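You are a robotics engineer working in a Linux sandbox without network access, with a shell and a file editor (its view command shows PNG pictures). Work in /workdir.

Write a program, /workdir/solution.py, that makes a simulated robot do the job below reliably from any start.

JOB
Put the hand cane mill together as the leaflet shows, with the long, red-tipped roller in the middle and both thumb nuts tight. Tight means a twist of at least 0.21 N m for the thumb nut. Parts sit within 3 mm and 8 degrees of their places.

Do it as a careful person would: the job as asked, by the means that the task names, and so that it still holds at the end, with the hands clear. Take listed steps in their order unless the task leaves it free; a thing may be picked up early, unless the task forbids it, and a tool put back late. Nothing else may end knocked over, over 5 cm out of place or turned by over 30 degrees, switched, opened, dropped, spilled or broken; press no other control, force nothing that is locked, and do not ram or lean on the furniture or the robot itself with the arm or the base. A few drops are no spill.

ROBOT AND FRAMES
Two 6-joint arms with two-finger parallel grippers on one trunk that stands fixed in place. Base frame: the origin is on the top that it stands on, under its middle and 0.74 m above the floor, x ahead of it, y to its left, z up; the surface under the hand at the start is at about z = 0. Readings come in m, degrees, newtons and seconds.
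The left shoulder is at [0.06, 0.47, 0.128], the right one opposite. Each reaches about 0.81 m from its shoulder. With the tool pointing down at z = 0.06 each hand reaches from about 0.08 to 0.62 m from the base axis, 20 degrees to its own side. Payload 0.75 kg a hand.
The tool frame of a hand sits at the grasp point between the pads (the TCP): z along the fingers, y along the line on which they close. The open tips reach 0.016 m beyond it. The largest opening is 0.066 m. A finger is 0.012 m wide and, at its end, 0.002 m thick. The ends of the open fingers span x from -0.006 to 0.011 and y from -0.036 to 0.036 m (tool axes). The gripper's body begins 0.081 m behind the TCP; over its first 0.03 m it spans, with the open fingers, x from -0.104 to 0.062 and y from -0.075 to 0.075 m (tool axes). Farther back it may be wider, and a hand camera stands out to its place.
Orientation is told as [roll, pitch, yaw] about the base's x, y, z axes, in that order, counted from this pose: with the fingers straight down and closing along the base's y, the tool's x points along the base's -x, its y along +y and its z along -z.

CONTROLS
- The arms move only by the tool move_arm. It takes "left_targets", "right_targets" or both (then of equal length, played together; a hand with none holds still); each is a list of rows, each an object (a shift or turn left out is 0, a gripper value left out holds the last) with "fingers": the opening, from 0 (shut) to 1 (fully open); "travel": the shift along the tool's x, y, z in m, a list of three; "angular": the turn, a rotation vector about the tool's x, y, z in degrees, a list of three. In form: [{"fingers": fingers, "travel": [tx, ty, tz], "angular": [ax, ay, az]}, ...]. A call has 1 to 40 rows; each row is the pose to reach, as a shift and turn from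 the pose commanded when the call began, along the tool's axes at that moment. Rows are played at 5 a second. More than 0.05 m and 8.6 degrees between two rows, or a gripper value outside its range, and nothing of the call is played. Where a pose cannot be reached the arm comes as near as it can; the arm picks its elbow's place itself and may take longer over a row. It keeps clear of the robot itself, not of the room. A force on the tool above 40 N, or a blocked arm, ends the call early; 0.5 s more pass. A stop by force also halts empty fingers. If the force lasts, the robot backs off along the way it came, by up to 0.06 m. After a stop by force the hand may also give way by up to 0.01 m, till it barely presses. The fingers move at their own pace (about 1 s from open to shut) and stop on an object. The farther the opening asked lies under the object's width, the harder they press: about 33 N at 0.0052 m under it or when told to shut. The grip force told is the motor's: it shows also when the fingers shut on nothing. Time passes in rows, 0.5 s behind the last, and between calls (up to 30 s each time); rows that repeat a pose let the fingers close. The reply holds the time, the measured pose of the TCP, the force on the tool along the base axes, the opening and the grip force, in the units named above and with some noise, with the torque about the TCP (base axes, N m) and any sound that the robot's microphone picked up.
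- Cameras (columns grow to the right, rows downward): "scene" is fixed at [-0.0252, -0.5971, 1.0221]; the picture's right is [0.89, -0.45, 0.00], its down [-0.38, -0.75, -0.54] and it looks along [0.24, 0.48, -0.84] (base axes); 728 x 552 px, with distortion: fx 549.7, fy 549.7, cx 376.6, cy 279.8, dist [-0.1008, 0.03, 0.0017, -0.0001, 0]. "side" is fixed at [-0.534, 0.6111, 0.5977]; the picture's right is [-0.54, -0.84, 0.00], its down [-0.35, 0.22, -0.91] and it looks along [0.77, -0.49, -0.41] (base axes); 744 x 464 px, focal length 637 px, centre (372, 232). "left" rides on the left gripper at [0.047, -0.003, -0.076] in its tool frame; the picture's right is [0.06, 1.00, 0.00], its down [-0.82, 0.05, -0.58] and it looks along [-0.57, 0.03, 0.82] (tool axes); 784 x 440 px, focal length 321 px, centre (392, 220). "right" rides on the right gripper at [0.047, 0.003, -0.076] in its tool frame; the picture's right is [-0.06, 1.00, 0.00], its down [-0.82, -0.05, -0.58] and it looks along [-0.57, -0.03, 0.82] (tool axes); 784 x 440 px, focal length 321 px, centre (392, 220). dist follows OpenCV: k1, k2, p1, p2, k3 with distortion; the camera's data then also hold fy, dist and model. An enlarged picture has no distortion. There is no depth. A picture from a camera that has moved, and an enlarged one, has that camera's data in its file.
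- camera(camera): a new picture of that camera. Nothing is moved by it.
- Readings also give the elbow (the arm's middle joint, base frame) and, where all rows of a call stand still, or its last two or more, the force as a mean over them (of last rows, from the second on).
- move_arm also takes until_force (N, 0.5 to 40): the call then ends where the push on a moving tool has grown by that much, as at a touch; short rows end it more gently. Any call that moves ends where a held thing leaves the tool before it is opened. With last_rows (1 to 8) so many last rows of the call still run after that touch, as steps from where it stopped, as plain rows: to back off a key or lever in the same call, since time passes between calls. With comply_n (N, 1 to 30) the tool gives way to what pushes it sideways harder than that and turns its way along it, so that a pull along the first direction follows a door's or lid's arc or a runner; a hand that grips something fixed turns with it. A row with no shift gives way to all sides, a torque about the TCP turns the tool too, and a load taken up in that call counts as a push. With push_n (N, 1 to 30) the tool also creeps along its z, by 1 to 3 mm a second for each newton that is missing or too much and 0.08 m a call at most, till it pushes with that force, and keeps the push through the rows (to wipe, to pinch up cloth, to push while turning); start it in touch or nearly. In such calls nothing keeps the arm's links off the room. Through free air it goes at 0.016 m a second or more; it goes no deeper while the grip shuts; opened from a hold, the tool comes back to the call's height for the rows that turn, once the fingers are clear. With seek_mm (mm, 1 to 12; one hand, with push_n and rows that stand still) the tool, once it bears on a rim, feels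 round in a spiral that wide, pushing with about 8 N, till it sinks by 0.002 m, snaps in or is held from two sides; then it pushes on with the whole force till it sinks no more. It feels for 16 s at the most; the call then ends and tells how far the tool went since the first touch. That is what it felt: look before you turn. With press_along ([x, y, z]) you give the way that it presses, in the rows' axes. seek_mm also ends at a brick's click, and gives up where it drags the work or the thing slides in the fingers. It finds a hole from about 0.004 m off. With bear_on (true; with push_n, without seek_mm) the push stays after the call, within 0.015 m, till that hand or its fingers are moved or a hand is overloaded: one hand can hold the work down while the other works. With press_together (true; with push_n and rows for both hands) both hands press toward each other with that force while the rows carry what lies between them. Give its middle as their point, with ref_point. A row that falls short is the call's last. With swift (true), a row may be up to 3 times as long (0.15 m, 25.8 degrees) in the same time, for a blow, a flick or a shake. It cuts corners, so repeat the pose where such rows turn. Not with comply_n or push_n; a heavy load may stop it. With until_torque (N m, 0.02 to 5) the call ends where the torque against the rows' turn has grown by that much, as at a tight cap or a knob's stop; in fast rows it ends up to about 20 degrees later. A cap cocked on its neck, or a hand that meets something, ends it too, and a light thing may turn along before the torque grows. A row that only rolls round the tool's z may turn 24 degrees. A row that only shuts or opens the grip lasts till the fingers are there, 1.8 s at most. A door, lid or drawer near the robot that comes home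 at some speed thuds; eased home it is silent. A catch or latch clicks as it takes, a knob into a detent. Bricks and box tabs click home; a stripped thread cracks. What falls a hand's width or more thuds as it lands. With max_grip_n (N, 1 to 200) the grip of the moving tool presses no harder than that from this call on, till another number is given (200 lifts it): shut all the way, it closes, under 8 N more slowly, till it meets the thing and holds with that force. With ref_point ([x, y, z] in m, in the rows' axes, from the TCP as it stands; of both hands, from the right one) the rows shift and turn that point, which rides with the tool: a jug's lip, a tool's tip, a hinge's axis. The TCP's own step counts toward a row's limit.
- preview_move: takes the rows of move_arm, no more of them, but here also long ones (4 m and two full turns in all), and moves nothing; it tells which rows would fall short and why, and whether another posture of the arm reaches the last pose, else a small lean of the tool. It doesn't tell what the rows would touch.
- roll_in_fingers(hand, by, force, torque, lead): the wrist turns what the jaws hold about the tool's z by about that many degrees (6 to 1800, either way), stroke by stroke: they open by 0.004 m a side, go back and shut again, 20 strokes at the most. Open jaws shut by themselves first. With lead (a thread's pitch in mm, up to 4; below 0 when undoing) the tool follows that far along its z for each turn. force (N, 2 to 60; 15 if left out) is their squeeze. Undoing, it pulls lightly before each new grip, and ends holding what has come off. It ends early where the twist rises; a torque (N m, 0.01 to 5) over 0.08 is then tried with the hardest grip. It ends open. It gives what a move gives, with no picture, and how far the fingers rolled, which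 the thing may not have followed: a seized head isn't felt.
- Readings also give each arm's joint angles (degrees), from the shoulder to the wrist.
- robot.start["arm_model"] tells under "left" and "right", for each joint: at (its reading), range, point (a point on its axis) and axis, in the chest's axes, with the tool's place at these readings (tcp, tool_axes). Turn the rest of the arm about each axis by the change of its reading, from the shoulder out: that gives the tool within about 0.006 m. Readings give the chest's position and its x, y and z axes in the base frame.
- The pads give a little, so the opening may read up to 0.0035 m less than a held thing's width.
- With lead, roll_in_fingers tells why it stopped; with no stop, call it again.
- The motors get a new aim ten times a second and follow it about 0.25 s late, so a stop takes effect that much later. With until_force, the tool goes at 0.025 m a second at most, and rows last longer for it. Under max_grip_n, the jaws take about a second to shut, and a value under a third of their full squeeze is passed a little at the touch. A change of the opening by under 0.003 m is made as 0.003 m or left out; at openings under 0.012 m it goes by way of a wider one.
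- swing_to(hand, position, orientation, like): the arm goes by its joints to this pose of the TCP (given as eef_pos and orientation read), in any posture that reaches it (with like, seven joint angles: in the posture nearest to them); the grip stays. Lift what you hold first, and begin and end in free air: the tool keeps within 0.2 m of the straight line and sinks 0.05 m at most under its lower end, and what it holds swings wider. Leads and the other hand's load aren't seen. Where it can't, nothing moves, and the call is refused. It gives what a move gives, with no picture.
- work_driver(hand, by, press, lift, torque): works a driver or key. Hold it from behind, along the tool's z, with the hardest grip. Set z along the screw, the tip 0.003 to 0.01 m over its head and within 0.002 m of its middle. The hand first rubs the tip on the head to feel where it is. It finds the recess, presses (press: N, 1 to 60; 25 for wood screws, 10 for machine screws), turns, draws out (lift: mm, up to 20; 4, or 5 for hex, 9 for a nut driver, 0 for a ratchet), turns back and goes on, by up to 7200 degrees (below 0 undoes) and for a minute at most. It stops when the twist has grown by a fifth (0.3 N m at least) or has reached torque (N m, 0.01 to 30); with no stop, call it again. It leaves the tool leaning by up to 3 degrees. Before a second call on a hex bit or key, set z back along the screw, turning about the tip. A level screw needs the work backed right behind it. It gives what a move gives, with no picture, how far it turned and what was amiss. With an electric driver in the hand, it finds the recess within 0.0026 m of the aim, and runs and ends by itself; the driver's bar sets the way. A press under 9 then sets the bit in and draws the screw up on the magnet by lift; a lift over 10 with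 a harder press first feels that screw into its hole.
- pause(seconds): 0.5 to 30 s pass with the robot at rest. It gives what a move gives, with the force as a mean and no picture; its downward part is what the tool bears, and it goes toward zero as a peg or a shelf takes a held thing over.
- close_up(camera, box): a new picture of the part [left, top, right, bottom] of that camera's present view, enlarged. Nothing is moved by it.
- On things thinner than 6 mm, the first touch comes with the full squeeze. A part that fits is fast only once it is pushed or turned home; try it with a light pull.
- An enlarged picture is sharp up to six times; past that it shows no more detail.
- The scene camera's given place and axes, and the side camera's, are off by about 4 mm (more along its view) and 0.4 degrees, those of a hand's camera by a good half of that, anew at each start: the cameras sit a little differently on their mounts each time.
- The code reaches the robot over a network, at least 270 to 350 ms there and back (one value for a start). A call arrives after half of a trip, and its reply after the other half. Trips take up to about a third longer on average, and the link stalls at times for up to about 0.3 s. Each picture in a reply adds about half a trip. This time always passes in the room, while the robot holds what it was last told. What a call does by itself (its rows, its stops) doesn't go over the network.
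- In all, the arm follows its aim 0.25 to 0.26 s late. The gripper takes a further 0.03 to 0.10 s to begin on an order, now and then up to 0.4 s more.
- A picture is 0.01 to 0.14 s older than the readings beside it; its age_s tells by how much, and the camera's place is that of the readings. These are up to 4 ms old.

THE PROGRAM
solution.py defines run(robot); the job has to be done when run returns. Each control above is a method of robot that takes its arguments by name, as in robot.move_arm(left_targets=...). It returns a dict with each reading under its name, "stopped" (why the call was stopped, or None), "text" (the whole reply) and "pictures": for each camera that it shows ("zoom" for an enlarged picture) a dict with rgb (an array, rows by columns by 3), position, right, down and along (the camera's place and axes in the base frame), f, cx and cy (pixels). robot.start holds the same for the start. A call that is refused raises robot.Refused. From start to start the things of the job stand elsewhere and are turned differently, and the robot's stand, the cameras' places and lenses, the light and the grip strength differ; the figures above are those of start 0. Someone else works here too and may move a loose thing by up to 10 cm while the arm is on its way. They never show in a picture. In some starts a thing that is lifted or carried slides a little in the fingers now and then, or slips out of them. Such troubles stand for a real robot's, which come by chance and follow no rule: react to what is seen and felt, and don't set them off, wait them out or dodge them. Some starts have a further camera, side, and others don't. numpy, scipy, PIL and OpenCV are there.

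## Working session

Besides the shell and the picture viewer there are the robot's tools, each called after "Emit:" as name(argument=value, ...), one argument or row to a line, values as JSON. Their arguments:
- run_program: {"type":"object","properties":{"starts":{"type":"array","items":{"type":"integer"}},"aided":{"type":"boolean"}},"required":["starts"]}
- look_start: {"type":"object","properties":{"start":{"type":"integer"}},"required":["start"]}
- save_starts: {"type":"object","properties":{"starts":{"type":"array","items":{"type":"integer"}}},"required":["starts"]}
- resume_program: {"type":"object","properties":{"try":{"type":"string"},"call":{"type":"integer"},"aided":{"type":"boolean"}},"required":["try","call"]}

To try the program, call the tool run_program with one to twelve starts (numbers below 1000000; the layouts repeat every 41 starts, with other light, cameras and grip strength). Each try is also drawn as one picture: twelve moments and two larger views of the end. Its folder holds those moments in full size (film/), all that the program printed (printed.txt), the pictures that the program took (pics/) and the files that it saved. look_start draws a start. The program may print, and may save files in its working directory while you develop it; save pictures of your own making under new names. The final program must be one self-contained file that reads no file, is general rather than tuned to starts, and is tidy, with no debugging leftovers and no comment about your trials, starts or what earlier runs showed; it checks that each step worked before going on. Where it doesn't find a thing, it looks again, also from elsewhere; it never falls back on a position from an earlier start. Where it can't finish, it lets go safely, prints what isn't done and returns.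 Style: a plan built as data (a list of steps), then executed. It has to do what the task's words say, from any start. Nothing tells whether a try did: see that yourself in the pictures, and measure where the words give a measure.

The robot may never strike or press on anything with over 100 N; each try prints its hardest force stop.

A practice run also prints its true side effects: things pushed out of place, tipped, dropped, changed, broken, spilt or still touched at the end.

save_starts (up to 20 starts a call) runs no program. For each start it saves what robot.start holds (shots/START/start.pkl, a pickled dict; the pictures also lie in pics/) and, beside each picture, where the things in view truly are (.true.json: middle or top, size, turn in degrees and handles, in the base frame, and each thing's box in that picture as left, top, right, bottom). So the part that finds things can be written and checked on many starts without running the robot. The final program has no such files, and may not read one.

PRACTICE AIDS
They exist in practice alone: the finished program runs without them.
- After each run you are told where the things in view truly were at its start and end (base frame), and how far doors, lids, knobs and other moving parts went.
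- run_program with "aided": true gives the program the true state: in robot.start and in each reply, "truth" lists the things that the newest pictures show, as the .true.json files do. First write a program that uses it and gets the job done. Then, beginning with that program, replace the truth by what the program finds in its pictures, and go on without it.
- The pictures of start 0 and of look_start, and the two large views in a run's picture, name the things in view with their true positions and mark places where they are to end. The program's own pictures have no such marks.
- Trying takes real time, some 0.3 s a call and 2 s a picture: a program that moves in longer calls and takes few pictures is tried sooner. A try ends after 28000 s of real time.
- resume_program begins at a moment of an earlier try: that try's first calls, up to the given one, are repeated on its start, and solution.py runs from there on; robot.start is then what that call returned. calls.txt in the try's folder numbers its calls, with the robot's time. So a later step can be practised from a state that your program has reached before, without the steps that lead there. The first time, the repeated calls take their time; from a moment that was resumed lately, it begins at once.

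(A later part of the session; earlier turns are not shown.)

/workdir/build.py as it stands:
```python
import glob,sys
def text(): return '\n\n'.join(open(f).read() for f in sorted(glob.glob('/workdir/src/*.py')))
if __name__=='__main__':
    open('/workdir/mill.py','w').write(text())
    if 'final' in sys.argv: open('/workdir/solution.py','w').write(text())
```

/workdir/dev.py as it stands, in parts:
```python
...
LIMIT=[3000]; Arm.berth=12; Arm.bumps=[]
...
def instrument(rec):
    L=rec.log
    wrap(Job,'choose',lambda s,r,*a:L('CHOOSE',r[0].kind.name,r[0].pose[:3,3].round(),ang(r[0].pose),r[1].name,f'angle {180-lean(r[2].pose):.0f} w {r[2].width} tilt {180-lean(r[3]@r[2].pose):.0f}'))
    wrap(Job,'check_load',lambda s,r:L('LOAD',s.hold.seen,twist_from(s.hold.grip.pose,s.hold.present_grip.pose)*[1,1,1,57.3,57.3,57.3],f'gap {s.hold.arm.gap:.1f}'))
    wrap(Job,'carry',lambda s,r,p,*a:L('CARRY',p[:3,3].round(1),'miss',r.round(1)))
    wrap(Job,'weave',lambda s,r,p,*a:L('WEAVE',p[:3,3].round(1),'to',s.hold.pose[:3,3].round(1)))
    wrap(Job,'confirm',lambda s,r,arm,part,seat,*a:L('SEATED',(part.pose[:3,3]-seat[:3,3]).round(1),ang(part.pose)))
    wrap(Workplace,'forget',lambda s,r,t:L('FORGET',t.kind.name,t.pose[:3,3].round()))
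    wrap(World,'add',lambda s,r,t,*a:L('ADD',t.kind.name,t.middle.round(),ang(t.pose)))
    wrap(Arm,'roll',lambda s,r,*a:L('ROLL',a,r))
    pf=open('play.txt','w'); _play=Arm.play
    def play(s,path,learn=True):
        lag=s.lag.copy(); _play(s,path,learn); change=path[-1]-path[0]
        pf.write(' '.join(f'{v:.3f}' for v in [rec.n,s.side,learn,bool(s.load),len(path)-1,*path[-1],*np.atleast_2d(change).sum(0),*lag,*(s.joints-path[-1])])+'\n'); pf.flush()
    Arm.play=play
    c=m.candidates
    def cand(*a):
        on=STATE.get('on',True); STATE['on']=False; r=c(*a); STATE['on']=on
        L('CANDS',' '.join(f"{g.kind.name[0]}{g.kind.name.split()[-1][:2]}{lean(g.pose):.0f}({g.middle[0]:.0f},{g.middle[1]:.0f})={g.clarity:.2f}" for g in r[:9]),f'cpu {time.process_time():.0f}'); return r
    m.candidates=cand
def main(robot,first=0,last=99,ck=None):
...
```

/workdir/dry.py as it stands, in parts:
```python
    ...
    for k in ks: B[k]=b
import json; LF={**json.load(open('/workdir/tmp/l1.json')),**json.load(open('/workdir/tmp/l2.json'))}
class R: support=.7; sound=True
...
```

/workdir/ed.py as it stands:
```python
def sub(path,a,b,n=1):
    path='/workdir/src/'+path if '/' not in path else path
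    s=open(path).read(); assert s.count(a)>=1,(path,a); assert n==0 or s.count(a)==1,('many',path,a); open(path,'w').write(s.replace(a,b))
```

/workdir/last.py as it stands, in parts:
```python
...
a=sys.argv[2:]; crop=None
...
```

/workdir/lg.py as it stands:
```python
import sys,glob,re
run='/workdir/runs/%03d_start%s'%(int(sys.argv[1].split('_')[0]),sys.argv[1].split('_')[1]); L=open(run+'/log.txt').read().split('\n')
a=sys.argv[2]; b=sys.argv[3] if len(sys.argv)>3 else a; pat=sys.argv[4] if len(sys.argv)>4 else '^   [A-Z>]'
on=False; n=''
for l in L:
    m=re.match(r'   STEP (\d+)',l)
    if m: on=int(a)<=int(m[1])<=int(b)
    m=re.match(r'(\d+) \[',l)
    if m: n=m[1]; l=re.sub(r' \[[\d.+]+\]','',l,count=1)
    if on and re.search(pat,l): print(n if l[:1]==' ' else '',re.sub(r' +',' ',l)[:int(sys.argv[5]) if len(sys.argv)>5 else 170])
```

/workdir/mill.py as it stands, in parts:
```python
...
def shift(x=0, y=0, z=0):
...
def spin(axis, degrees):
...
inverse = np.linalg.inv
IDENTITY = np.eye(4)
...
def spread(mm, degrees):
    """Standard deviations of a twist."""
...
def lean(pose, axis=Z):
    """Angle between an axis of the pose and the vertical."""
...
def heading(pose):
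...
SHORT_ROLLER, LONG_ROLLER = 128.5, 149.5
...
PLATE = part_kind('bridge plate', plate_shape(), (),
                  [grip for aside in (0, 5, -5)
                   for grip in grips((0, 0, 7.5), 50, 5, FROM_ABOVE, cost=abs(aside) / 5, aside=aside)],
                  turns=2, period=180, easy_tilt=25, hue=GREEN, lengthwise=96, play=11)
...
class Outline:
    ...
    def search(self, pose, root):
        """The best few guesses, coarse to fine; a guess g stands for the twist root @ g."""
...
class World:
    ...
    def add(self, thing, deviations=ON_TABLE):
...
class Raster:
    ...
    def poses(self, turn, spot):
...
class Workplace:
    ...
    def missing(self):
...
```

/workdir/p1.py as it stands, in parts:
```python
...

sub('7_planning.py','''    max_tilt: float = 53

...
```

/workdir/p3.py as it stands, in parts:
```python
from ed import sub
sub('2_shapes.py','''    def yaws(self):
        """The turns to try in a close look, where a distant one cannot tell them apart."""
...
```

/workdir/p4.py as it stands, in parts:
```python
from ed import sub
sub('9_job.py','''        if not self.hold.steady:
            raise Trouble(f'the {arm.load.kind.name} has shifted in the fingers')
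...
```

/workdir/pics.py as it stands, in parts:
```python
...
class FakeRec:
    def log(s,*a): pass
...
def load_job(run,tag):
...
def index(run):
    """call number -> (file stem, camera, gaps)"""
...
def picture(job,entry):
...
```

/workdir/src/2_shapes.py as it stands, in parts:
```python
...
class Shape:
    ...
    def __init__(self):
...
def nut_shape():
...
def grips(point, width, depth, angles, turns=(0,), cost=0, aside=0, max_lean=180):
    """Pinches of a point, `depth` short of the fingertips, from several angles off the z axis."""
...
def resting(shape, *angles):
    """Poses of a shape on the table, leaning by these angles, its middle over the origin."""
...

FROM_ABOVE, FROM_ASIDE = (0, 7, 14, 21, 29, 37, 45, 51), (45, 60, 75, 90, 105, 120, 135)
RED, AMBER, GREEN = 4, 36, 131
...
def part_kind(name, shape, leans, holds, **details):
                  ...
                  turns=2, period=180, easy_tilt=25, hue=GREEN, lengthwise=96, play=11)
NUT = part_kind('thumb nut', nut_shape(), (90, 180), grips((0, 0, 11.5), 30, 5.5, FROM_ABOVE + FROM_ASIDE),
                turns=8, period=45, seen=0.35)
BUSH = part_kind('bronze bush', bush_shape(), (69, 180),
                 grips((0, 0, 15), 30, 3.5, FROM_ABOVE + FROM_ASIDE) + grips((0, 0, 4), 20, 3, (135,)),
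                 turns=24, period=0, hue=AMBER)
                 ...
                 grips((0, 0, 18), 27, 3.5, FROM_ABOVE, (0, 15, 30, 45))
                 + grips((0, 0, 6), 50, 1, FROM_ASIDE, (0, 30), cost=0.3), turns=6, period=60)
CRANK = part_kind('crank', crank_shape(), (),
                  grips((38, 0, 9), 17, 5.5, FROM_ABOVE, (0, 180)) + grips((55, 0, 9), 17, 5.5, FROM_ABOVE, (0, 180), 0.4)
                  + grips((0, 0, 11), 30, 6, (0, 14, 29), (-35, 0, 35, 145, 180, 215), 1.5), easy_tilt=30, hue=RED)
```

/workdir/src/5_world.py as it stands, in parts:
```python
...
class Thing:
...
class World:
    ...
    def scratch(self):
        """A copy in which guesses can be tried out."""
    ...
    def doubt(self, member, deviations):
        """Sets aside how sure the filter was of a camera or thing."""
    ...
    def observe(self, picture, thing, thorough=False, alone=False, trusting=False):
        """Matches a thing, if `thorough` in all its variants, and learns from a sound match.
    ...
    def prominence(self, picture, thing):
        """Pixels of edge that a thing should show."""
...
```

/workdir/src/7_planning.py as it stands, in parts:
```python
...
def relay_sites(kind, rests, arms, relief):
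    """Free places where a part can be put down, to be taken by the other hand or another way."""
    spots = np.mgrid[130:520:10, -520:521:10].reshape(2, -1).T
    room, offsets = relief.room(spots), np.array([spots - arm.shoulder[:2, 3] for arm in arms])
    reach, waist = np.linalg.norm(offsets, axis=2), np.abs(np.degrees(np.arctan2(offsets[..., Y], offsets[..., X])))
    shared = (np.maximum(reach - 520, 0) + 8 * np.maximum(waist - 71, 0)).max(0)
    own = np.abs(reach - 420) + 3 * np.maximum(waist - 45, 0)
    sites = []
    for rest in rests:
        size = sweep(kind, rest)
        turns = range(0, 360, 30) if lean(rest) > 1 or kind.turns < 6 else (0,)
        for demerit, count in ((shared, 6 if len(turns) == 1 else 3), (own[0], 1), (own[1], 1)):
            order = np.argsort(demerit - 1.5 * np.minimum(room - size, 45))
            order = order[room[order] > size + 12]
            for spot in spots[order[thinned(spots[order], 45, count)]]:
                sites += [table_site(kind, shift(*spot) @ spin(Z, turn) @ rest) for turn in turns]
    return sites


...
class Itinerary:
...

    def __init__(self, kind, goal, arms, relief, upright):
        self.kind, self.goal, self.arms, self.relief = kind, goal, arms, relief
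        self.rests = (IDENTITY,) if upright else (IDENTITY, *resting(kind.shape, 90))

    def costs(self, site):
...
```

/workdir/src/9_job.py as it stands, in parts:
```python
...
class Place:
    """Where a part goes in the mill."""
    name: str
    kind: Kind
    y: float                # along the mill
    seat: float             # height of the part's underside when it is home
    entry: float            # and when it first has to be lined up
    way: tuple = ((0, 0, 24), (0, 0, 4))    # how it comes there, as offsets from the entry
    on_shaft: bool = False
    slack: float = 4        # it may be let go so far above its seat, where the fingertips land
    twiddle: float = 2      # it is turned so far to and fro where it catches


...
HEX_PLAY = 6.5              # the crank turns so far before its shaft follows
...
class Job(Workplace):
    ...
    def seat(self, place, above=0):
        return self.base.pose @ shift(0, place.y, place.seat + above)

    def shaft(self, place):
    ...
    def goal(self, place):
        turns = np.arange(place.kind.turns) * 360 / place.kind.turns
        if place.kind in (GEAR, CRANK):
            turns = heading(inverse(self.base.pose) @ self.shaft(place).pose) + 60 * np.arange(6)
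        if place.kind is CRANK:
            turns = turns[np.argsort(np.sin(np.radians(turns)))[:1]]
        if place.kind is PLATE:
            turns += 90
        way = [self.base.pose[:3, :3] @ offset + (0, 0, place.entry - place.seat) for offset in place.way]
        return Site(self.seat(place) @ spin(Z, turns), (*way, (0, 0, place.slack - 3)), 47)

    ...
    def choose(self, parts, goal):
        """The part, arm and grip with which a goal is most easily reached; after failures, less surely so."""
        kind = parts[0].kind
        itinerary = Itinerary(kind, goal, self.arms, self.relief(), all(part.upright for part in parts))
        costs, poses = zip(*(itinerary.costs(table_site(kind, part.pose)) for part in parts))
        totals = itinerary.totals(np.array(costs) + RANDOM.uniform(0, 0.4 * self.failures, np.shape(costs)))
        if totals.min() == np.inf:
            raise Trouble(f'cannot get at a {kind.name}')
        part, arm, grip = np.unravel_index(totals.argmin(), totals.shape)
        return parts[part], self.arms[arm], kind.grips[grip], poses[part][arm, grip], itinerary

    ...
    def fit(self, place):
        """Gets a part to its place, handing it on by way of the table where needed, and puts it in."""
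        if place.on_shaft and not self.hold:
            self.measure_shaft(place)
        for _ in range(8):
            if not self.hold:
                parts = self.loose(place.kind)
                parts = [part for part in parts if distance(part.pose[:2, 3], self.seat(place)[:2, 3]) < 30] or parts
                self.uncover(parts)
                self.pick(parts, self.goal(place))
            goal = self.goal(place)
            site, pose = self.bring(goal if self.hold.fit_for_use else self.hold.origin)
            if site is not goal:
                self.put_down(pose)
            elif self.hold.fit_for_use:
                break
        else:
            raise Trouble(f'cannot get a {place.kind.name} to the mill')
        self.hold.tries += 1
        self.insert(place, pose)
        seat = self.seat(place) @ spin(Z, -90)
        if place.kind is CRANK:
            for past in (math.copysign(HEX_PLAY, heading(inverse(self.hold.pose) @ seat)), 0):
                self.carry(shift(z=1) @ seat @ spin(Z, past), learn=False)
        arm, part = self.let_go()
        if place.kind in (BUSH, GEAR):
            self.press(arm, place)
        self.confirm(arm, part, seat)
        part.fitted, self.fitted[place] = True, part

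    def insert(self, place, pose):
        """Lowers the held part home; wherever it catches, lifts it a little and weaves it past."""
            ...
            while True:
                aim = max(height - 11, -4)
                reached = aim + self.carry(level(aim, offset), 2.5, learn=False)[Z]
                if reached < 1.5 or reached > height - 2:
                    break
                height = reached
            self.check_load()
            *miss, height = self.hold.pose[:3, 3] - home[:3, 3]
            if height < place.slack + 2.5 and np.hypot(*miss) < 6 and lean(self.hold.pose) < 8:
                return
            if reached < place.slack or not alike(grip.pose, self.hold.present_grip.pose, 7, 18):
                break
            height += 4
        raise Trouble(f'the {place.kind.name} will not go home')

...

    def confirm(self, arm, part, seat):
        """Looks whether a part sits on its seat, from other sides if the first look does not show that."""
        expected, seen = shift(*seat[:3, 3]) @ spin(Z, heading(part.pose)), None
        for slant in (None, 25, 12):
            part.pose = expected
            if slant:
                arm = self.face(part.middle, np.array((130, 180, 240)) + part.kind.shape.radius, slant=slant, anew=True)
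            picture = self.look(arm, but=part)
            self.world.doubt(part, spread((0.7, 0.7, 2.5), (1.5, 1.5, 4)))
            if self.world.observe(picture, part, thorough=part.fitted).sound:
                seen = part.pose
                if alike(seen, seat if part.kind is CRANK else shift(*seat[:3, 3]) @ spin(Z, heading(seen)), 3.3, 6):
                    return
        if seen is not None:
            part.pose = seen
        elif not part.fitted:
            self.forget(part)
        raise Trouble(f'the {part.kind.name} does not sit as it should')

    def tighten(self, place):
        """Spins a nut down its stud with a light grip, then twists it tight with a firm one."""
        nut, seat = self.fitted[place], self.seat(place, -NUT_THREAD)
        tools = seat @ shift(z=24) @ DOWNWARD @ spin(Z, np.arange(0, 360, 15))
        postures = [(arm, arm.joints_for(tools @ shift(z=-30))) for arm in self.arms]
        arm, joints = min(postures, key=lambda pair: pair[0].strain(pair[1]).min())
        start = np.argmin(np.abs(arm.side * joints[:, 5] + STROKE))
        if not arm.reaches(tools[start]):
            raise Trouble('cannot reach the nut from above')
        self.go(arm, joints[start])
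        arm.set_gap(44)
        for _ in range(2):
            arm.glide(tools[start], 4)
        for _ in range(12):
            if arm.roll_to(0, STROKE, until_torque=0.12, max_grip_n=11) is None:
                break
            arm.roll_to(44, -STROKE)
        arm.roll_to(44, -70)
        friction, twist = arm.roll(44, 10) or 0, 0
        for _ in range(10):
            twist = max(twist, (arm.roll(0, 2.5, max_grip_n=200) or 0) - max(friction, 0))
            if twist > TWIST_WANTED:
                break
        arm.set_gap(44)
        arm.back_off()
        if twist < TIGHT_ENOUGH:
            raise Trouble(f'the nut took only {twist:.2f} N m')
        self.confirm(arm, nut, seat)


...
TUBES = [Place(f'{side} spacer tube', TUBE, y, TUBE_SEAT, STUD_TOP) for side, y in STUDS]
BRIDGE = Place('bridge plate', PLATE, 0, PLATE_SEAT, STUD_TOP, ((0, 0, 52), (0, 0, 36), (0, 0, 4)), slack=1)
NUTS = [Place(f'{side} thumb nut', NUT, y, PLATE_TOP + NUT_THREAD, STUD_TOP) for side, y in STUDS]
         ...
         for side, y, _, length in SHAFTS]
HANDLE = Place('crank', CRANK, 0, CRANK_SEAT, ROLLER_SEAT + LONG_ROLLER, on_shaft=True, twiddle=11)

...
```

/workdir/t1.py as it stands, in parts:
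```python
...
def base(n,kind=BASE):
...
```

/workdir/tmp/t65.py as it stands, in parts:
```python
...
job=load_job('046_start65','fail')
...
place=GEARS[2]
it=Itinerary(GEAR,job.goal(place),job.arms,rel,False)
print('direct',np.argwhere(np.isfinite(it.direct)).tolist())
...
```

```bash
cd /workdir && cat > tmp/e1.py <<'EOF'
import sys; sys.path.insert(0,'/workdir')
from ed import sub
sub('2_shapes.py', "FROM_ABOVE, FROM_ASIDE = (0, 7, 14, 21, 29, 37, 45, 51), (45, 60, 75, 90, 105, 120, 135)",
 "FROM_ABOVE, FROM_ASIDE, FROM_BELOW = (0, 7, 14, 21, 29, 37, 45, 51), (45, 60, 75, 90, 105, 120, 135), (158, 173)")
sub('2_shapes.py', """NUT = part_kind('thumb nut', nut_shape(), (90, 180), grips((0, 0, 11.5), 30, 5.5, FROM_ABOVE + FROM_ASIDE),
                turns=8""", """NUT = part_kind('thumb nut', nut_shape(), (90, 180),
                grips((0, 0, 11.5), 30, 5.5, FROM_ABOVE + FROM_ASIDE) + grips((0, 0, 9), 30, 3.5, FROM_BELOW),
                turns=8""")
sub('2_shapes.py', "grips((0, 0, 4), 20, 3, (135,))", "grips((0, 0, 4), 20, 3, (135, *FROM_BELOW))")
sub('2_shapes.py', "grips((0, 0, 6), 50, 1, FROM_ASIDE, (0, 30), cost=0.3), turns=6", "grips((0, 0, 6), 50, 1, FROM_ASIDE + FROM_BELOW, (0, 30), cost=0.3), turns=6")
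sub('7_planning.py', "if lean(rest) > 1 or kind.turns < 6 else", "if 1 < lean(rest) < 179 or kind.turns < 6 else")
sub('7_planning.py', """    def __init__(self, kind, goal, arms, relief, upright):
        self.kind, self.goal, self.arms, self.relief = kind, goal, arms, relief
        self.rests = (IDENTITY,) if upright else (IDENTITY, *resting(kind.shape, 90))
""", """    def __init__(self, kind, goal, arms, relief, present_lean):
        self.kind, self.goal, self.arms, self.relief = kind, goal, arms, relief
        self.rests = (IDENTITY, *resting(kind.shape, *(angle for angle in (90, 180) if angle < present_lean + 70)))
""")
sub('9_job.py', "all(part.upright for part in parts))", "max(lean(part.pose) for part in parts))")
sub('9_job.py', '''        """Gets a part to its place, handing it on by way of the table where needed, and puts it in."""
        if place.on_shaft and not self.hold:
''', '''        """Fills a place, unless a part that has gone missing turns out to have dropped into it."""
        lost = self.failures and self.missing()[place.kind] and not self.hold
        part = lost and self.dropped_in(place) or self.put_in(place)
        part.fitted, self.fitted[place] = True, part

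    def dropped_in(self, place):
        part = self.world.add(Thing(place.kind, self.goal(place).poses[0]))
        with contextlib.suppress(Trouble):
            self.confirm(part, self.seat(place))
            return part

    def put_in(self, place):
        """Gets a part to its place, handing it on by way of the table where needed, and puts it in."""
        if place.on_shaft and not self.hold:
''')
sub('9_job.py', '''        seat = self.seat(place) @ spin(Z, -90)
        if place.kind is CRANK:
            for past in (math.copysign(HEX_PLAY, heading(inverse(self.hold.pose) @ seat)), 0):''', '''        seat = self.seat(place)
        if place.kind is CRANK:
            for past in (math.copysign(HEX_PLAY, heading(inverse(self.hold.pose) @ seat)), 0):''')
sub('9_job.py', '''        self.confirm(arm, part, seat)
        part.fitted, self.fitted[place] = True, part

    def insert''', '''        self.confirm(part, seat, arm)
        return part

    def insert''')
sub('9_job.py', "and lean(self.hold.pose) < 8:", "and lean(self.hold.pose) < 8 + 5 * place.on_shaft:")
sub('9_job.py', '''    def confirm(self, arm, part, seat):
        """Looks whether a part sits on its seat, from other sides if the first look does not show that."""
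        expected, seen = shift(*seat[:3, 3]) @ spin(Z, heading(part.pose)), None
        for slant in (None, 25, 12):
''', '''    def confirm(self, part, seat, arm=None):
        """Looks whether a part sits on its seat: with the arm that left it there, then from other sides."""
        expected, seen = shift(*seat[:3, 3]) @ spin(Z, heading(part.pose)), None
        thorough = part.fitted or not arm
        for slant in (None, 25, 12)[not arm:]:
''')
sub('9_job.py', "observe(picture, part, thorough=part.fitted)", "observe(picture, part, thorough)")
sub('9_job.py', "self.confirm(arm, nut, seat)", "self.confirm(nut, seat, arm)")
EOF
python3 tmp/e1.py; grep -n "self.seat(\|def seat" src/9_job.py; sed -n 1,200p dry.py | head -80
```

```text
105:    def seat(self, place, above=0):
120:        return Site(self.seat(place) @ spin(Z, turns), (*way, (0, 0, place.slack - 3)), 47)
124:        roller, top = self.shaft(place), self.seat(place, place.entry - place.seat - 8)[:3, 3]
297:            self.confirm(part, self.seat(place))
307:                parts = [part for part in parts if distance(part.pose[:2, 3], self.seat(place)[:2, 3]) < 30] or parts
320:        seat = self.seat(place)
375:        top = self.seat(place, corners[distance(corners[:, :2], 0) < 20, Z].max())[:3, 3]
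407:        nut, seat = self.fitted[place], self.seat(place, -NUT_THREAD)
import sys,time
from mock import *
import mill as m
B={}
for ks,b in (((0,1,3,8,17,19,23),(300,-50)),((2,9),(300,150)),((4,10,18,21,25),(300,-150)),((5,7,11,14,24,27),(300,50)),((6,15,28,29),(300,0)),((12,26),(250,0)),((13,),(200,-50)),((16,),(200,-150)),((20,),(250,-50)),((22,),(250,-100))):
    for k in ks: B[k]=b
import json; LF={**json.load(open('/workdir/tmp/l1.json')),**json.load(open('/workdir/tmp/l2.json'))}
class R: support=.7; sound=True
m.World.observe=lambda *a,**k:R; m.World.learn=lambda *a,**k:None; m.World.measure_load=lambda *a:True
m.Camera.picture=lambda *a:None; m.Workplace.close_up=lambda *a:None
LOG=[]
_c=Job.choose
def choose(s,*p):
    r=_c(s,*p); s.robot.width=r[2].width; LOG.append(f"{'' if p[1] else '*'+r[0].kind.name[-4:]}{r[1].name[0]}{180-lean(r[2].pose):.0f}"); return r
Job.choose=choose
Mock.pause=lambda s,seconds:s.reply()
def roll(s,gap,deg,**k):
    s.send([s.aim@spin(Z,a) for a in np.linspace(0,deg,int(abs(deg)/8)+2)[1:]][:20]) if abs(deg)<20 else None
    return None if 'until_torque' in k else .5 if gap==0 else 0
Arm.roll=roll
def dry(n,verbose=False,mirror=False):
    st,th=shots(n); rb=Mock(st); job=Job(rb,PLAN); rb.width=20
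    m.print=lambda *a,**k:LOG.append('['+str(a[0])[10:]+']')
    if n==21: th=th+[dict(name='thumb nut',centre=[.2,-.45,.009],yaw=0,tilt=0)]
    seed_truth(job,th,B[n]); t0=time.time(); out=[]; m.ATTEMPTS=2
    l=LF[str(n)]; job.world.of_kind(LEAFLET)[0].pose=shift(l[0],l[1])@spin(Z,l[2]); job.inventory=Counter(t.kind for t in job.world.things)
    for a in job.arms: a.joints=PARKED; a.regain_aim()
    for step in PLAN[2:]:
        LOG.clear(); ok=job.attempt(step); out.append('>'.join(LOG))
        if not ok:
            out.append('FAILED'); k=step.place.kind; P=job.loose(k); it=Itinerary(k,job.goal(step.place),job.arms,job.relief(),all(p.upright for p in P))
            for p in P: c=it.costs(table_site(k,p.pose))[0]; out.append(f"\n   at {p.pose[:3,3]} {heading(p.pose):.0f} start {c.min(1)} direct {it.direct.min(1)} relays {len(it.relays[0])} {np.isfinite(it.relays[2]).sum()}")
            break
    print(n,B[n],len(th),' '.join(filter(None,out)),'t',round(rb.t),'calls',rb.calls,'cpu',round(time.time()-t0),flush=True)
    return job
if __name__=='__main__':
    for n in sys.argv[1:]: dry(int(n))
```

```bash
cd /workdir && cat > tmp/e2.py <<'EOF'
import sys; sys.path.insert(0,'/workdir')
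from ed import sub
sub('9_job.py', "    on_shaft: bool = False\n", "    turn: float = 0         # about the vertical, against the base\n    on_shaft: bool = False\n")
sub('9_job.py', "        return self.base.pose @ shift(0, place.y, place.seat + above)\n", "        return self.base.pose @ shift(0, place.y, place.seat + above) @ spin(Z, place.turn)\n")
sub('9_job.py', """            turns = heading(inverse(self.base.pose) @ self.shaft(place).pose) + 60 * np.arange(6)
        if place.kind is CRANK:
            turns = turns[np.argsort(np.sin(np.radians(turns)))[:1]]
        if place.kind is PLATE:
            turns += 90
""", """            turns = heading(inverse(self.seat(place)) @ self.shaft(place).pose) + 60 * np.arange(6)
        if place.kind is CRANK:
            turns = turns[[np.cos(np.radians(turns)).argmax()]]
""")
sub('9_job.py', "(0, 0, 4)), slack=1)", "(0, 0, 4)), turn=90, slack=1)")
sub('9_job.py', "ROLLER_SEAT + LONG_ROLLER, on_shaft=True, twiddle=11)", "ROLLER_SEAT + LONG_ROLLER, turn=-90, on_shaft=True, twiddle=11)")
EOF
python3 tmp/e2.py; sed -i 's/all(p.upright for p in P)/max(lean(p.pose) for p in P)/' dry.py
sed -i "s/lambda s,r,arm,part,seat,\*a:L('SEATED'/lambda s,r,part,seat,*a:L('SEATED'/" dev.py
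python3 build.py; sed -i 's/job.arms,rel,False)/job.arms,rel,180)/' tmp/t65.py; cat >> tmp/t65.py <<'EOF'
import time; t=time.process_time()
r=job.choose([g],job.goal(place)); print(r[1].name,180-lean(r[2].pose),time.process_time()-t)
EOF
python3 tmp/t65.py | tail -1; (python3 dry.py 0 2 4 & python3 dry.py 13 16 24; wait); grep CHECKPOINT runs/046_start65/log.txt | tail -3;  grep CHECKPOINT runs/046_start47/log.txt | tail -3
```

```text
left 172.99999999999997 2.3587256190000003
0 (300, -50) 16 *bushl7 r0 l7 l7>r7 l7 l7>r7 r0 r7>l0 r14 l0>r7 l7 l7>r0 r7 r7 r14 r0 t 1474 calls 478 cpu 19
13 (200, -50) 16 *gearr21 l21 l14 l45>r7 l0 l7>r0 r0 l7 r0 l0>r0 l7 l14>r0 r0 r7 r0 r29>r0 t 1394 calls 471 cpu 25
2 (300, 150) 16 l45 l0 l0 l0 l7 l0 l0 r29 l0 l0 l90>l45 l0 r0>l7 l21 r0>l7 t 1226 calls 418 cpu 26
16 (200, -150) 16 *gearr37>*gearr14 r7 l0>r7 l0>r7 r7 r21 r0 r0 r0 l0>r0 l0>r0 l0>r0 r0 r0 r0 r0 t 1488 calls 494 cpu 22
4 (300, -150) 16 l7>r7 l7>r7 l29>r7 r14 l7>r0 r0 r0 r37 r7 l0>r0 l0>r0 r0 r0 r0 r0 t 1439 calls 474 cpu 22
24 (300, 50) 16 l0 l0 l45>l7 l0 l0>r7 r21 l14 r29 l0 l0 l7 l7 r7>l7 r7 r21 t 1282 calls 420 cpu 29
   CHECKPOINT 16 call 721
   CHECKPOINT 17 call 783
   CHECKPOINT fail call 810
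   CHECKPOINT 13 call 561
   CHECKPOINT 14 call 599
   CHECKPOINT fail call 1112
```

```bash
cd /workdir && cat > tmp/ghost.py <<'EOF'
import sys; sys.path.insert(0,'/workdir')
from pics import *
import collections,os
res=collections.defaultdict(list)
for run in sys.argv[1:]:
    ix=index(run); L=open(f'/workdir/runs/{run}/log.txt').read()
    ck={int(a):int(b) for a,b in re.findall(r'CHECKPOINT (\d+) call (\d+)',L)}
    for i,step in enumerate(PLAN):
        if step.action is not Job.fit or i-1 not in ck or i not in ck: continue
        job=load_job(run,i-1); place=step.place
        calls=[c for c in ix if ck[i-1]-3<c<=ck[i-1]+4 and ix[c][1] in('left','right')]
        if i==3: calls=[c for c in ix if ix[c][1] in('left','right')][:4]
        for c in calls:
            p=picture(job,ix[c]); w=job.world.scratch()
            part=Thing(place.kind,job.goal(place).poses[0]); w.doubt(part,spread((0.7,0.7,2.5),(1.5,1.5,4)))
            if job.world.prominence(p,part)<100: continue
            r=w.observe(p,part,True,alone=True)
            res[place.name].append(f"{r.support:.2f}{'!' if r.sound else ''}")
for k,v in res.items(): print(k,' '.join(v))
EOF
(python3 tmp/ghost.py 046_start42 046_start43 046_start45 046_start51 > tmp/g1.txt & python3 tmp/ghost.py 046_start54 046_start57 046_start63 046_start67 > tmp/g2.txt; wait); cat tmp/g1.txt tmp/g2.txt; sed -n '/^class Match/,/^def match/p' src/3_vision.py
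```

```text
middle roller 0.15 0.11 0.19 0.21 0.22 0.13 0.20 0.06 0.09 0.11 0.11 0.12 0.28 0.18 0.17 0.11
left roller 0.17 0.12 0.16 0.11
bridge plate 0.45 0.24 0.22 0.15
left thumb nut 0.10 0.10 0.12
middle bush 0.29 0.15 0.21 0.16 0.33 0.13 0.29 0.12
left bush 0.32 0.14 0.25 0.14 0.30 0.16 0.30 0.13
middle gear 0.11 0.33 0.15 0.36 0.17 0.36 0.16 0.39
left gear 0.28 0.21 0.39 0.35 0.23 0.21 0.25 0.21
right gear 0.28 0.12 0.20 0.19 0.22
crank 0.11 0.11 0.14 0.19 0.15 0.12 0.14 0.15
right bush 0.15 0.14
middle roller 0.26 0.11 0.20 0.23 0.12 0.12 0.23 0.23 0.22 0.13 0.22 0.22 0.24 0.11 0.20 0.21
left roller 0.17 0.19 0.16 0.11
right roller 0.21 0.17 0.20 0.17
bridge plate 0.24 0.25 0.13 0.17
left thumb nut 0.09 0.10 0.11 0.10
middle bush 0.35 0.12 0.48! 0.18 0.22 0.14 0.31 0.14
left bush 0.28 0.12 0.27 0.13 0.25 0.14 0.05 0.14
right bush 0.05 0.14 0.15 0.13
middle gear 0.06 0.35 0.12 0.35 0.12 0.40 0.18 0.38
left gear 0.24 0.17 0.28 0.20 0.27 0.20 0.21 0.21
right gear 0.20 0.18 0.21 0.40
crank 0.07 0.13 0.11 0.16 0.12 0.16 0.18 0.09
class Match:
    kind: Kind
    pose: np.ndarray                # in the camera's frame
    information: np.ndarray = None
    support: float = 0              # share of the expected edges that are there
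    surprise: float = 0             # standard deviations from what was expected
    length: float = 0               # pixels of expected edge

    @property
    def merit(self):
        return self.support - ODDNESS * self.surprise ** 2

    @property
    def sound(self):
        return self.support >= self.kind.seen and self.surprise < 4.5 and self.length > 50


def match(picture, kind, pose, covariance, blockers):
```

```bash
cd /workdir && cat > tmp/seated.py <<'EOF'
import glob,re,collections,numpy as np
res=collections.defaultdict(list)
for f in glob.glob('runs/04[3-6]*/log.txt'):
    L=open(f).read().split('\n'); step=None
    for i,l in enumerate(L):
        if l.startswith('   STEP'): step=' '.join(l.split()[2:-2])
        if l.startswith('   SEATED'):
            name=re.search(r'^   ([a-z ]+): sup',L[i-1])
            s=[];j=i-1
            while (m:=re.search(r'^   ([a-z ]+): sup (\S+)',L[j])) and m[1]==name[1] and len(s)<(5 if 'tighten' in step else 1): s.append(float(m[2])); j-=1
            res[step].append(max(s))
for k,v in res.items(): print(k,len(v),np.percentile(v,[0,10,50,90]).round(2))
EOF
python3 tmp/seated.py
```

```text
fit the middle roller 30 [0.41 0.44 0.57 0.62]
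fit the left roller 30 [0.45 0.48 0.54 0.6 ]
fit the right roller 29 [0.44 0.47 0.52 0.57]
fit the left spacer tube 29 [0.52 0.61 0.67 0.72]
fit the right spacer tube 29 [0.43 0.59 0.7  0.73]
fit the bridge plate 30 [0.63 0.66 0.72 0.78]
fit the left thumb nut 29 [0.49 0.56 0.64 0.71]
tighten the left thumb nut 29 [0.48 0.53 0.62 0.66]
fit the right thumb nut 29 [0.5  0.56 0.65 0.73]
tighten the right thumb nut 29 [0.47 0.59 0.64 0.71]
fit the middle bush 29 [0.66 0.69 0.73 0.77]
fit the left bush 29 [0.65 0.66 0.73 0.76]
fit the right bush 28 [0.62 0.66 0.74 0.76]
fit the middle gear 28 [0.54 0.59 0.63 0.67]
fit the left gear 28 [0.66 0.69 0.74 0.79]
fit the right gear 27 [0.66 0.7  0.75 0.81]
fit the crank 27 [0.47 0.52 0.57 0.66]
```

```bash
cd /workdir && cat > tmp/e3.py <<'EOF'
import sys; sys.path.insert(0,'/workdir')
from ed import sub
sub('9_job.py', '''        """Looks whether a part sits on its seat: with the arm that left it there, then from other sides."""
        expected, seen = shift(*seat[:3, 3]) @ spin(Z, heading(part.pose)), None
        thorough = part.fitted or not arm
        for slant in (None, 25, 12)[not arm:]:
''', '''        """Looks whether a part sits on its seat: with the arm that left it there, then from other sides.

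        A part that is only guessed to be there has to show more clearly.
        """
        expected, seen, guessed = shift(*seat[:3, 3]) @ spin(Z, heading(part.pose)), None, arm is None
        for slant in (25, 12) if guessed else (None, 25, 12):
''')
sub('9_job.py', '''            if self.world.observe(picture, part, thorough).sound:
''', '''            found = self.world.observe(picture, part, thorough=part.fitted or guessed, alone=guessed)
            if found.sound and found.support >= part.kind.seen + 0.12 * guessed:
''')
EOF
python3 tmp/e3.py; python3 build.py
cat > solution.py <<'EOF'
import sys; sys.path.insert(0,'/workdir')
import dev
def run(robot):
    dev.LIMIT[0]=4500
    dev.main(robot, 18, 99, '/workdir/runs/046_start65/ck_17.pkl')
EOF
```

```text
(no output)
```

Emit:
resume_program(
  try="046_start65",
  call=783,
)

```text
start 65: the program ran to its end; ended at 2745 s after 239 calls; force stops 0; side effects: none; picture: runs/047_start65/film.png
truly, at the start (base frame, m): bronze bush middle [0.289, 0.513, 0.009], turned -122.0 degrees; short roller middle [0.325, 0.484, 0.024], turned -92.0 degrees; gear middle [0.16, 0.059, 0.011], turned -70.0 degrees; bronze bush middle [0.165, 0.207, 0.009], turned 11.0 degrees; long roller middle [0.227, 0.279, 0.075], turned 177.0 degrees; gear middle [0.185, -0.152, 0.011], turned 20.0 degrees; bronze bush middle [0.293, 0.281, 0.009], turned 62.0 degrees; short roller middle [0.56, 0.436, 0.064], turned -78.0 degrees; gear middle [0.336, -0.395, 0.011], turned 47.0 degrees; spacer tube middle [0.455, 0.266, 0.062], turned -91.0 degrees; spacer tube middle [0.454, 0.216, 0.062], turned -91.0 degrees; bridge plate middle [0.461, -0.025, 0.006], turned -82.0 degrees; crank middle [0.371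, -0.24, 0.037], turned -111.0 degrees; thumb nut middle [0.149, -0.015, 0.009], turned 180.0 degrees; thumb nut middle [0.046, -0.306, 0.009], turned 146.0 degrees; draining block middle [0.457, 0.356, 0.02], turned -91.0 degrees
truly, at the end (base frame, m): short roller middle [0.3, 0.001, 0.084], turned -105.0 degrees; gear middle [0.3, 0.001, 0.138], turned -105.0 degrees; bronze bush middle [0.3, 0.001, 0.118], turned 23.0 degrees; long roller middle [0.3, 0.05, 0.095], turned 150.0 degrees; gear middle [0.301, 0.099, 0.138], turned -134.0 degrees; bronze bush middle [0.3, 0.1, 0.118], turned 47.0 degrees; short roller middle [0.3, 0.1, 0.084], turned -136.0 degrees; gear middle [0.3, 0.05, 0.138], turned -90.0 degrees; spacer tube middle [0.301, 0.155, 0.07], turned -126.0 degrees; bridge plate middle [0.301, 0.051, 0.115], turned -90.0 degrees; crank middle [0.3, -0.003, 0.184], turned -90.0 degrees; thumb nut middle [0.3, 0.155, 0.13], turned -65.0 degrees; thumb nut middle [0.3, -0.055, 0.13], turned 27.0 degrees; draining block middle [0.457, 0.356, 0.02], turned -91.0 degrees
Trying to fit the right gear: left arm stopped: stopped in row 9 (left hand): the held thing left the tool; the commanded pose is now the measured one
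Trying to fit the right gear: the gear will not go home
Trying to fit the right gear: the gear will not go home
DONE
239 calls cpu 42 MB 255
```

```bash
cd /workdir && python3 lg.py 47_65 18 18 '^(   (CHOOSE|>|ADD|FORGET|LOAD|CARRY|WEAVE|SEATED)|Try)' 150 | head -150
```

```text
3  CHOOSE gear [154. 83. 22.] 180/-174 left angle 173 w 50 tilt 7
12  LOAD True [-1.31 0.67 -1.74 0.02 0.21 0.07] gap 48.1
13  > Trying to fit the right gear: left arm stopped: stopped in row 9 (left hand): the held thing left the tool; the commanded pose is now the measured 
14  FORGET gear [155. 81. 53.]
15  ADD gear [294. 1. 138.] 0/-91
22  FORGET gear [294. 1. 127.]
49  ADD gear [152. 87. 11.] 180/-173
49  CHOOSE gear [152. 87. 22.] 180/-173 left angle 158 w 50 tilt 22
59  LOAD True [ 0.11 0.26 -1.78 0.84 -0.77 -0.28] gap 48.1
61  LOAD True [ 0.11 0.25 -1.7 0.91 -0.7 -0.26] gap 48.1
65  LOAD True [ 0.15 0.34 -1.68 0.96 -0.81 -0.2 ] gap 48.1
66  CARRY [420. 50. 34.] miss [-0.2 0.5 -1.1]
67  CARRY [420. 50. 26.] miss [-0.1 0. 2.4]
68  CARRY [420. 50. 26.] miss [-0.1 0.5 0.1]
69  CARRY [420. 50. 20.] miss [ 0.1 -0.7 1.9]
72  CHOOSE gear [421. 49. 22.] 180/-75 right angle 135 w 50 tilt 45
80  CHOOSE gear [421. 49. 22.] 180/-90 right angle 135 w 50 tilt 45
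83  CHOOSE gear [421. 49. 22.] 180/-105 left angle 135 w 50 tilt 45
96  LOAD True [-1.56 -0.05 -0.33 -0.01 -0.25 0.48] gap 46.5
98  LOAD True [-1.71 -0.05 -0.4 -0.09 -0.28 0.49] gap 46.5
102  LOAD True [-1.62 -0.02 -0.39 -0.07 -0.17 0.54] gap 46.5
103  CARRY [354.5 249.5 35.5] miss [ 1.1 -0.3 2.2]
104  CARRY [354.4 249.6 27.5] miss [-1.9 1.1 -0.7]
105  CARRY [354.6 249.5 27.5] miss [-0.3 0.3 0.8]
106  CARRY [354.5 249.5 21.5] miss [ 0.6 -0.6 1.4]
109  CHOOSE gear [356. 249. 23.] 90/114 left angle 45 w 27 tilt 45
121  LOAD True [-0.11 -0.2 1.4 0.81 0.04 0.12] gap 26.0
123  LOAD True [-0.15 -0.22 1.44 0.86 0.07 0.22] gap 26.0
127  LOAD True [-0.24 -0.24 1.53 0.83 0.32 0.31] gap 26.0
128  CARRY [294.1 1.7 153.5] miss [ 0.5 2.3 -2. ]
129  CARRY [294. 1.5 153.6] miss [-0.8 0.6 -0.3]
130  CARRY [294. 1.6 153.6] miss [-1.2 -0.1 0.1]
131  CARRY [294. 1.6 153.6] miss [ 0.2 -0.2 0.7]
132  CARRY [293.9 1.6 142.6] miss [-0. -1.6 4. ]
133  CARRY [293.8 1.5 135.6] miss [ 0.2 -3.5 10.4]
134  LOAD True [-1.55 -0.03 0.37 0.72 -5.8 -0.6 ] gap 26.0
135  CARRY [294. 1.7 150.3] miss [ 0.5 -0.7 -2.5]
136  CARRY [294. 1.7 150.3] miss [ 0.5 -0.7 -1.3]
137  CARRY [294. 1.7 150.3] miss [-0.3 0.4 -0.8]
138  WEAVE [294. 1.7 149.3] to [293.5 0.7 139.3]
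139  CARRY [293.7 1.4 128.3] miss [0.4 0.4 1.1]
140  CARRY [293.7 1.4 123.1] miss [ 0.1 -0.3 5.1]
141  LOAD True [-17.2 -0.89 -21.48 0.36 -5.6 -0.37] gap 26.0
141  > Trying to fit the right gear: the gear will not go home
146  LOAD True [ -2.36 0.05 -0.53 0.68 -10.97 -1.45] gap 26.0
148  LOAD True [ -2.38 0.08 -0.52 0.63 -11.12 -1.57] gap 26.0
149  CARRY [384.5 150.5 35.5] miss [0.4 0.2 0.8]
150  CARRY [384.6 150.4 27.5] miss [ 0.5 0. -0.3]
151  CARRY [384.4 150.5 27.5] miss [ 0.5 -0.3 0.2]
152  CARRY [384.5 150.5 21.5] miss [0.9 0.2 1.5]
155  CHOOSE gear [386. 150. 23.] 90/-128 left angle 45 w 27 tilt 45
163  LOAD True [ 0.46 -0. 0.56 -0.47 0. 0.15] gap 25.8
165  LOAD True [ 0.45 -0. 0.58 -0.45 -0.01 0.16] gap 25.8
170  LOAD True [ 0.44 -0.01 0.63 -0.31 0.31 0.15] gap 26.0
171  CARRY [294.1 1.9 153.5] miss [-0.5 -0.3 1.3]
172  CARRY [293.9 1.6 142.5] miss [-0.4 0.6 0.7]
173  CARRY [293.8 1.5 132.2] miss [-1.1 0.9 0.4]
174  CARRY [293.7 1.4 123. ] miss [-0.3 -1. 5. ]
175  LOAD True [-13.01 -1.68 -10.83 0.55 -12.06 -0.32] gap 26.0
175  > Trying to fit the right gear: the gear will not go home
181  LOAD True [ 0.19 -0.06 0.65 -0.25 -0.1 -0.01] gap 26.0
184  LOAD True [ 0.32 -0. 0.64 -0.24 -0.03 -0.08] gap 26.0
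185  CARRY [294. 1.8 153.5] miss [-1.1 0.1 -0.2]
186  CARRY [294.1 1.7 153.5] miss [ 0.3 -0.8 -0.8]
187  CARRY [294.1 1.8 153.5] miss [ 0.3 0.8 -2.4]
188  CARRY [294. 1.5 153.6] miss [ 0.8 -0. -0.7]
189  CARRY [294. 1.6 153.6] miss [-1.3 -0. -1.4]
190  CARRY [293.9 1.6 142.5] miss [ 1. -1. 2.6]
191  CARRY [293.8 1.5 134.2] miss [-0.5 0.5 1.3]
192  CARRY [293.7 1.4 124.5] miss [-0.5 -1.2 3.5]
193  LOAD True [ 0.5 0. 0.58 -0.14 -0.04 -0.08] gap 26.0
202  SEATED [0.2 0. 0.2] 0/-91
```

```bash
cd /workdir && python3 last.py 047_start65 80 141 175 193; awk '/^14[01] /,/^142 /' runs/047_start65/log.txt | cut -c1-150 | head -30;  awk '/^175 /,/^176 /' runs/047_start65/log.txt | cut -c1-150 | head -30
```

```text
['080.jpg', '141.jpg', '175.jpg', '193.jpg']
140 [0.0+2.3] move_arm t=2485.3 l [301.8  10.  158.2] [  3.9 -51.8 -90.4] gap 26.0 grip 32.7 F [-2.2, 1.1, -1.4]  
   CARRY [293.7   1.4 123.1] miss [ 0.1 -0.3  5.1]
141 [0.0+1.0] camera t=None left  
   gear: sup 0.40 sur 0.4 len 180 d [-0.09 -0.22  0.22  0.75  0.35 -0.02]
   gear: sup 0.25 sur 2.4 len 331 d [ 1.27 -5.35  1.68 -1.77  0.49 -1.16]
   gear: sup 0.68 sur 1.3 len 437 d [ 1.18  0.69  0.8  -0.21 -0.19  0.38]
   gear: sup 0.64 sur 1.8 len 276 d [ 1.71  0.24  1.2   0.04  0.32 -0.61]
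   gear: sup 0.34 sur 4.0 len 448 d [ 1.16  0.17  0.18 11.03  1.5  -1.92]
   gear: sup 0.39 sur 0.9 len 164 d [ 0.74 -0.18  1.23 -0.59 -0.33  0.54]
   gear: sup 0.37 sur 3.9 len 434 d [ 0.76  1.08 -0.21 10.99  1.57 -2.26]
   long roller: sup 0.57 sur 0.6 len 906 d [-0.09  0.01  0.07  0.    0.06  0.04]
   gear: sup 0.52 sur 1.9 len 791 d [-0.26 -0.02 -0.35 -0.01 -0.01  0.01]
   LOAD True [-17.2   -0.89 -21.48   0.36  -5.6   -0.37] gap 26.0
   > Trying to fit the right gear: the gear will not go home
142 [0.3+3.2] pause t=2487.9   
175 [0.0+1.0] camera t=None left  
   gear: sup 0.43 sur 0.2 len 229 d [-0.06 -0.   -0.26  0.31 -0.03 -0.08]
   gear: sup 0.54 sur 0.5 len 497 d [-0.16 -0.35 -0.86  0.09  0.29 -0.68]
   gear: sup 0.40 sur 2.1 len 512 d [ 0.09 -5.53  0.27  0.38 -0.04  0.21]
   gear: sup 0.56 sur 2.9 len 465 d [ 1.31 -5.61  1.8   4.95  0.74 -0.81]
   gear: sup 0.57 sur 2.2 len 470 d [ 1.43 -1.11  0.66  4.88  0.62 -0.72]
   gear: sup 0.55 sur 1.3 len 462 d [ 1.13 -0.52  1.01  0.1   0.56 -1.02]
   gear: sup 0.56 sur 1.0 len 448 d [ 0.78 -0.05  0.89  0.22  0.53 -1.  ]
   long roller: sup 0.62 sur 0.6 len 878 d [-0.11  0.01  0.   -0.01 -0.07  0.07]
   gear: sup 0.48 sur 3.4 len 729 d [-0.29 -0.09 -0.67 -0.09 -0.02  0.08]
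   crank: sup 0.54 sur 0.6 len 160 d [-0.17  0.11  0.1  -0.01 -0.02  0.01]
   LOAD True [-13.01  -1.68 -10.83   0.55 -12.06  -0.32] gap 26.0
   > Trying to fit the right gear: the gear will not go home
176 [0.4+3.1] pause t=2570.1   
```

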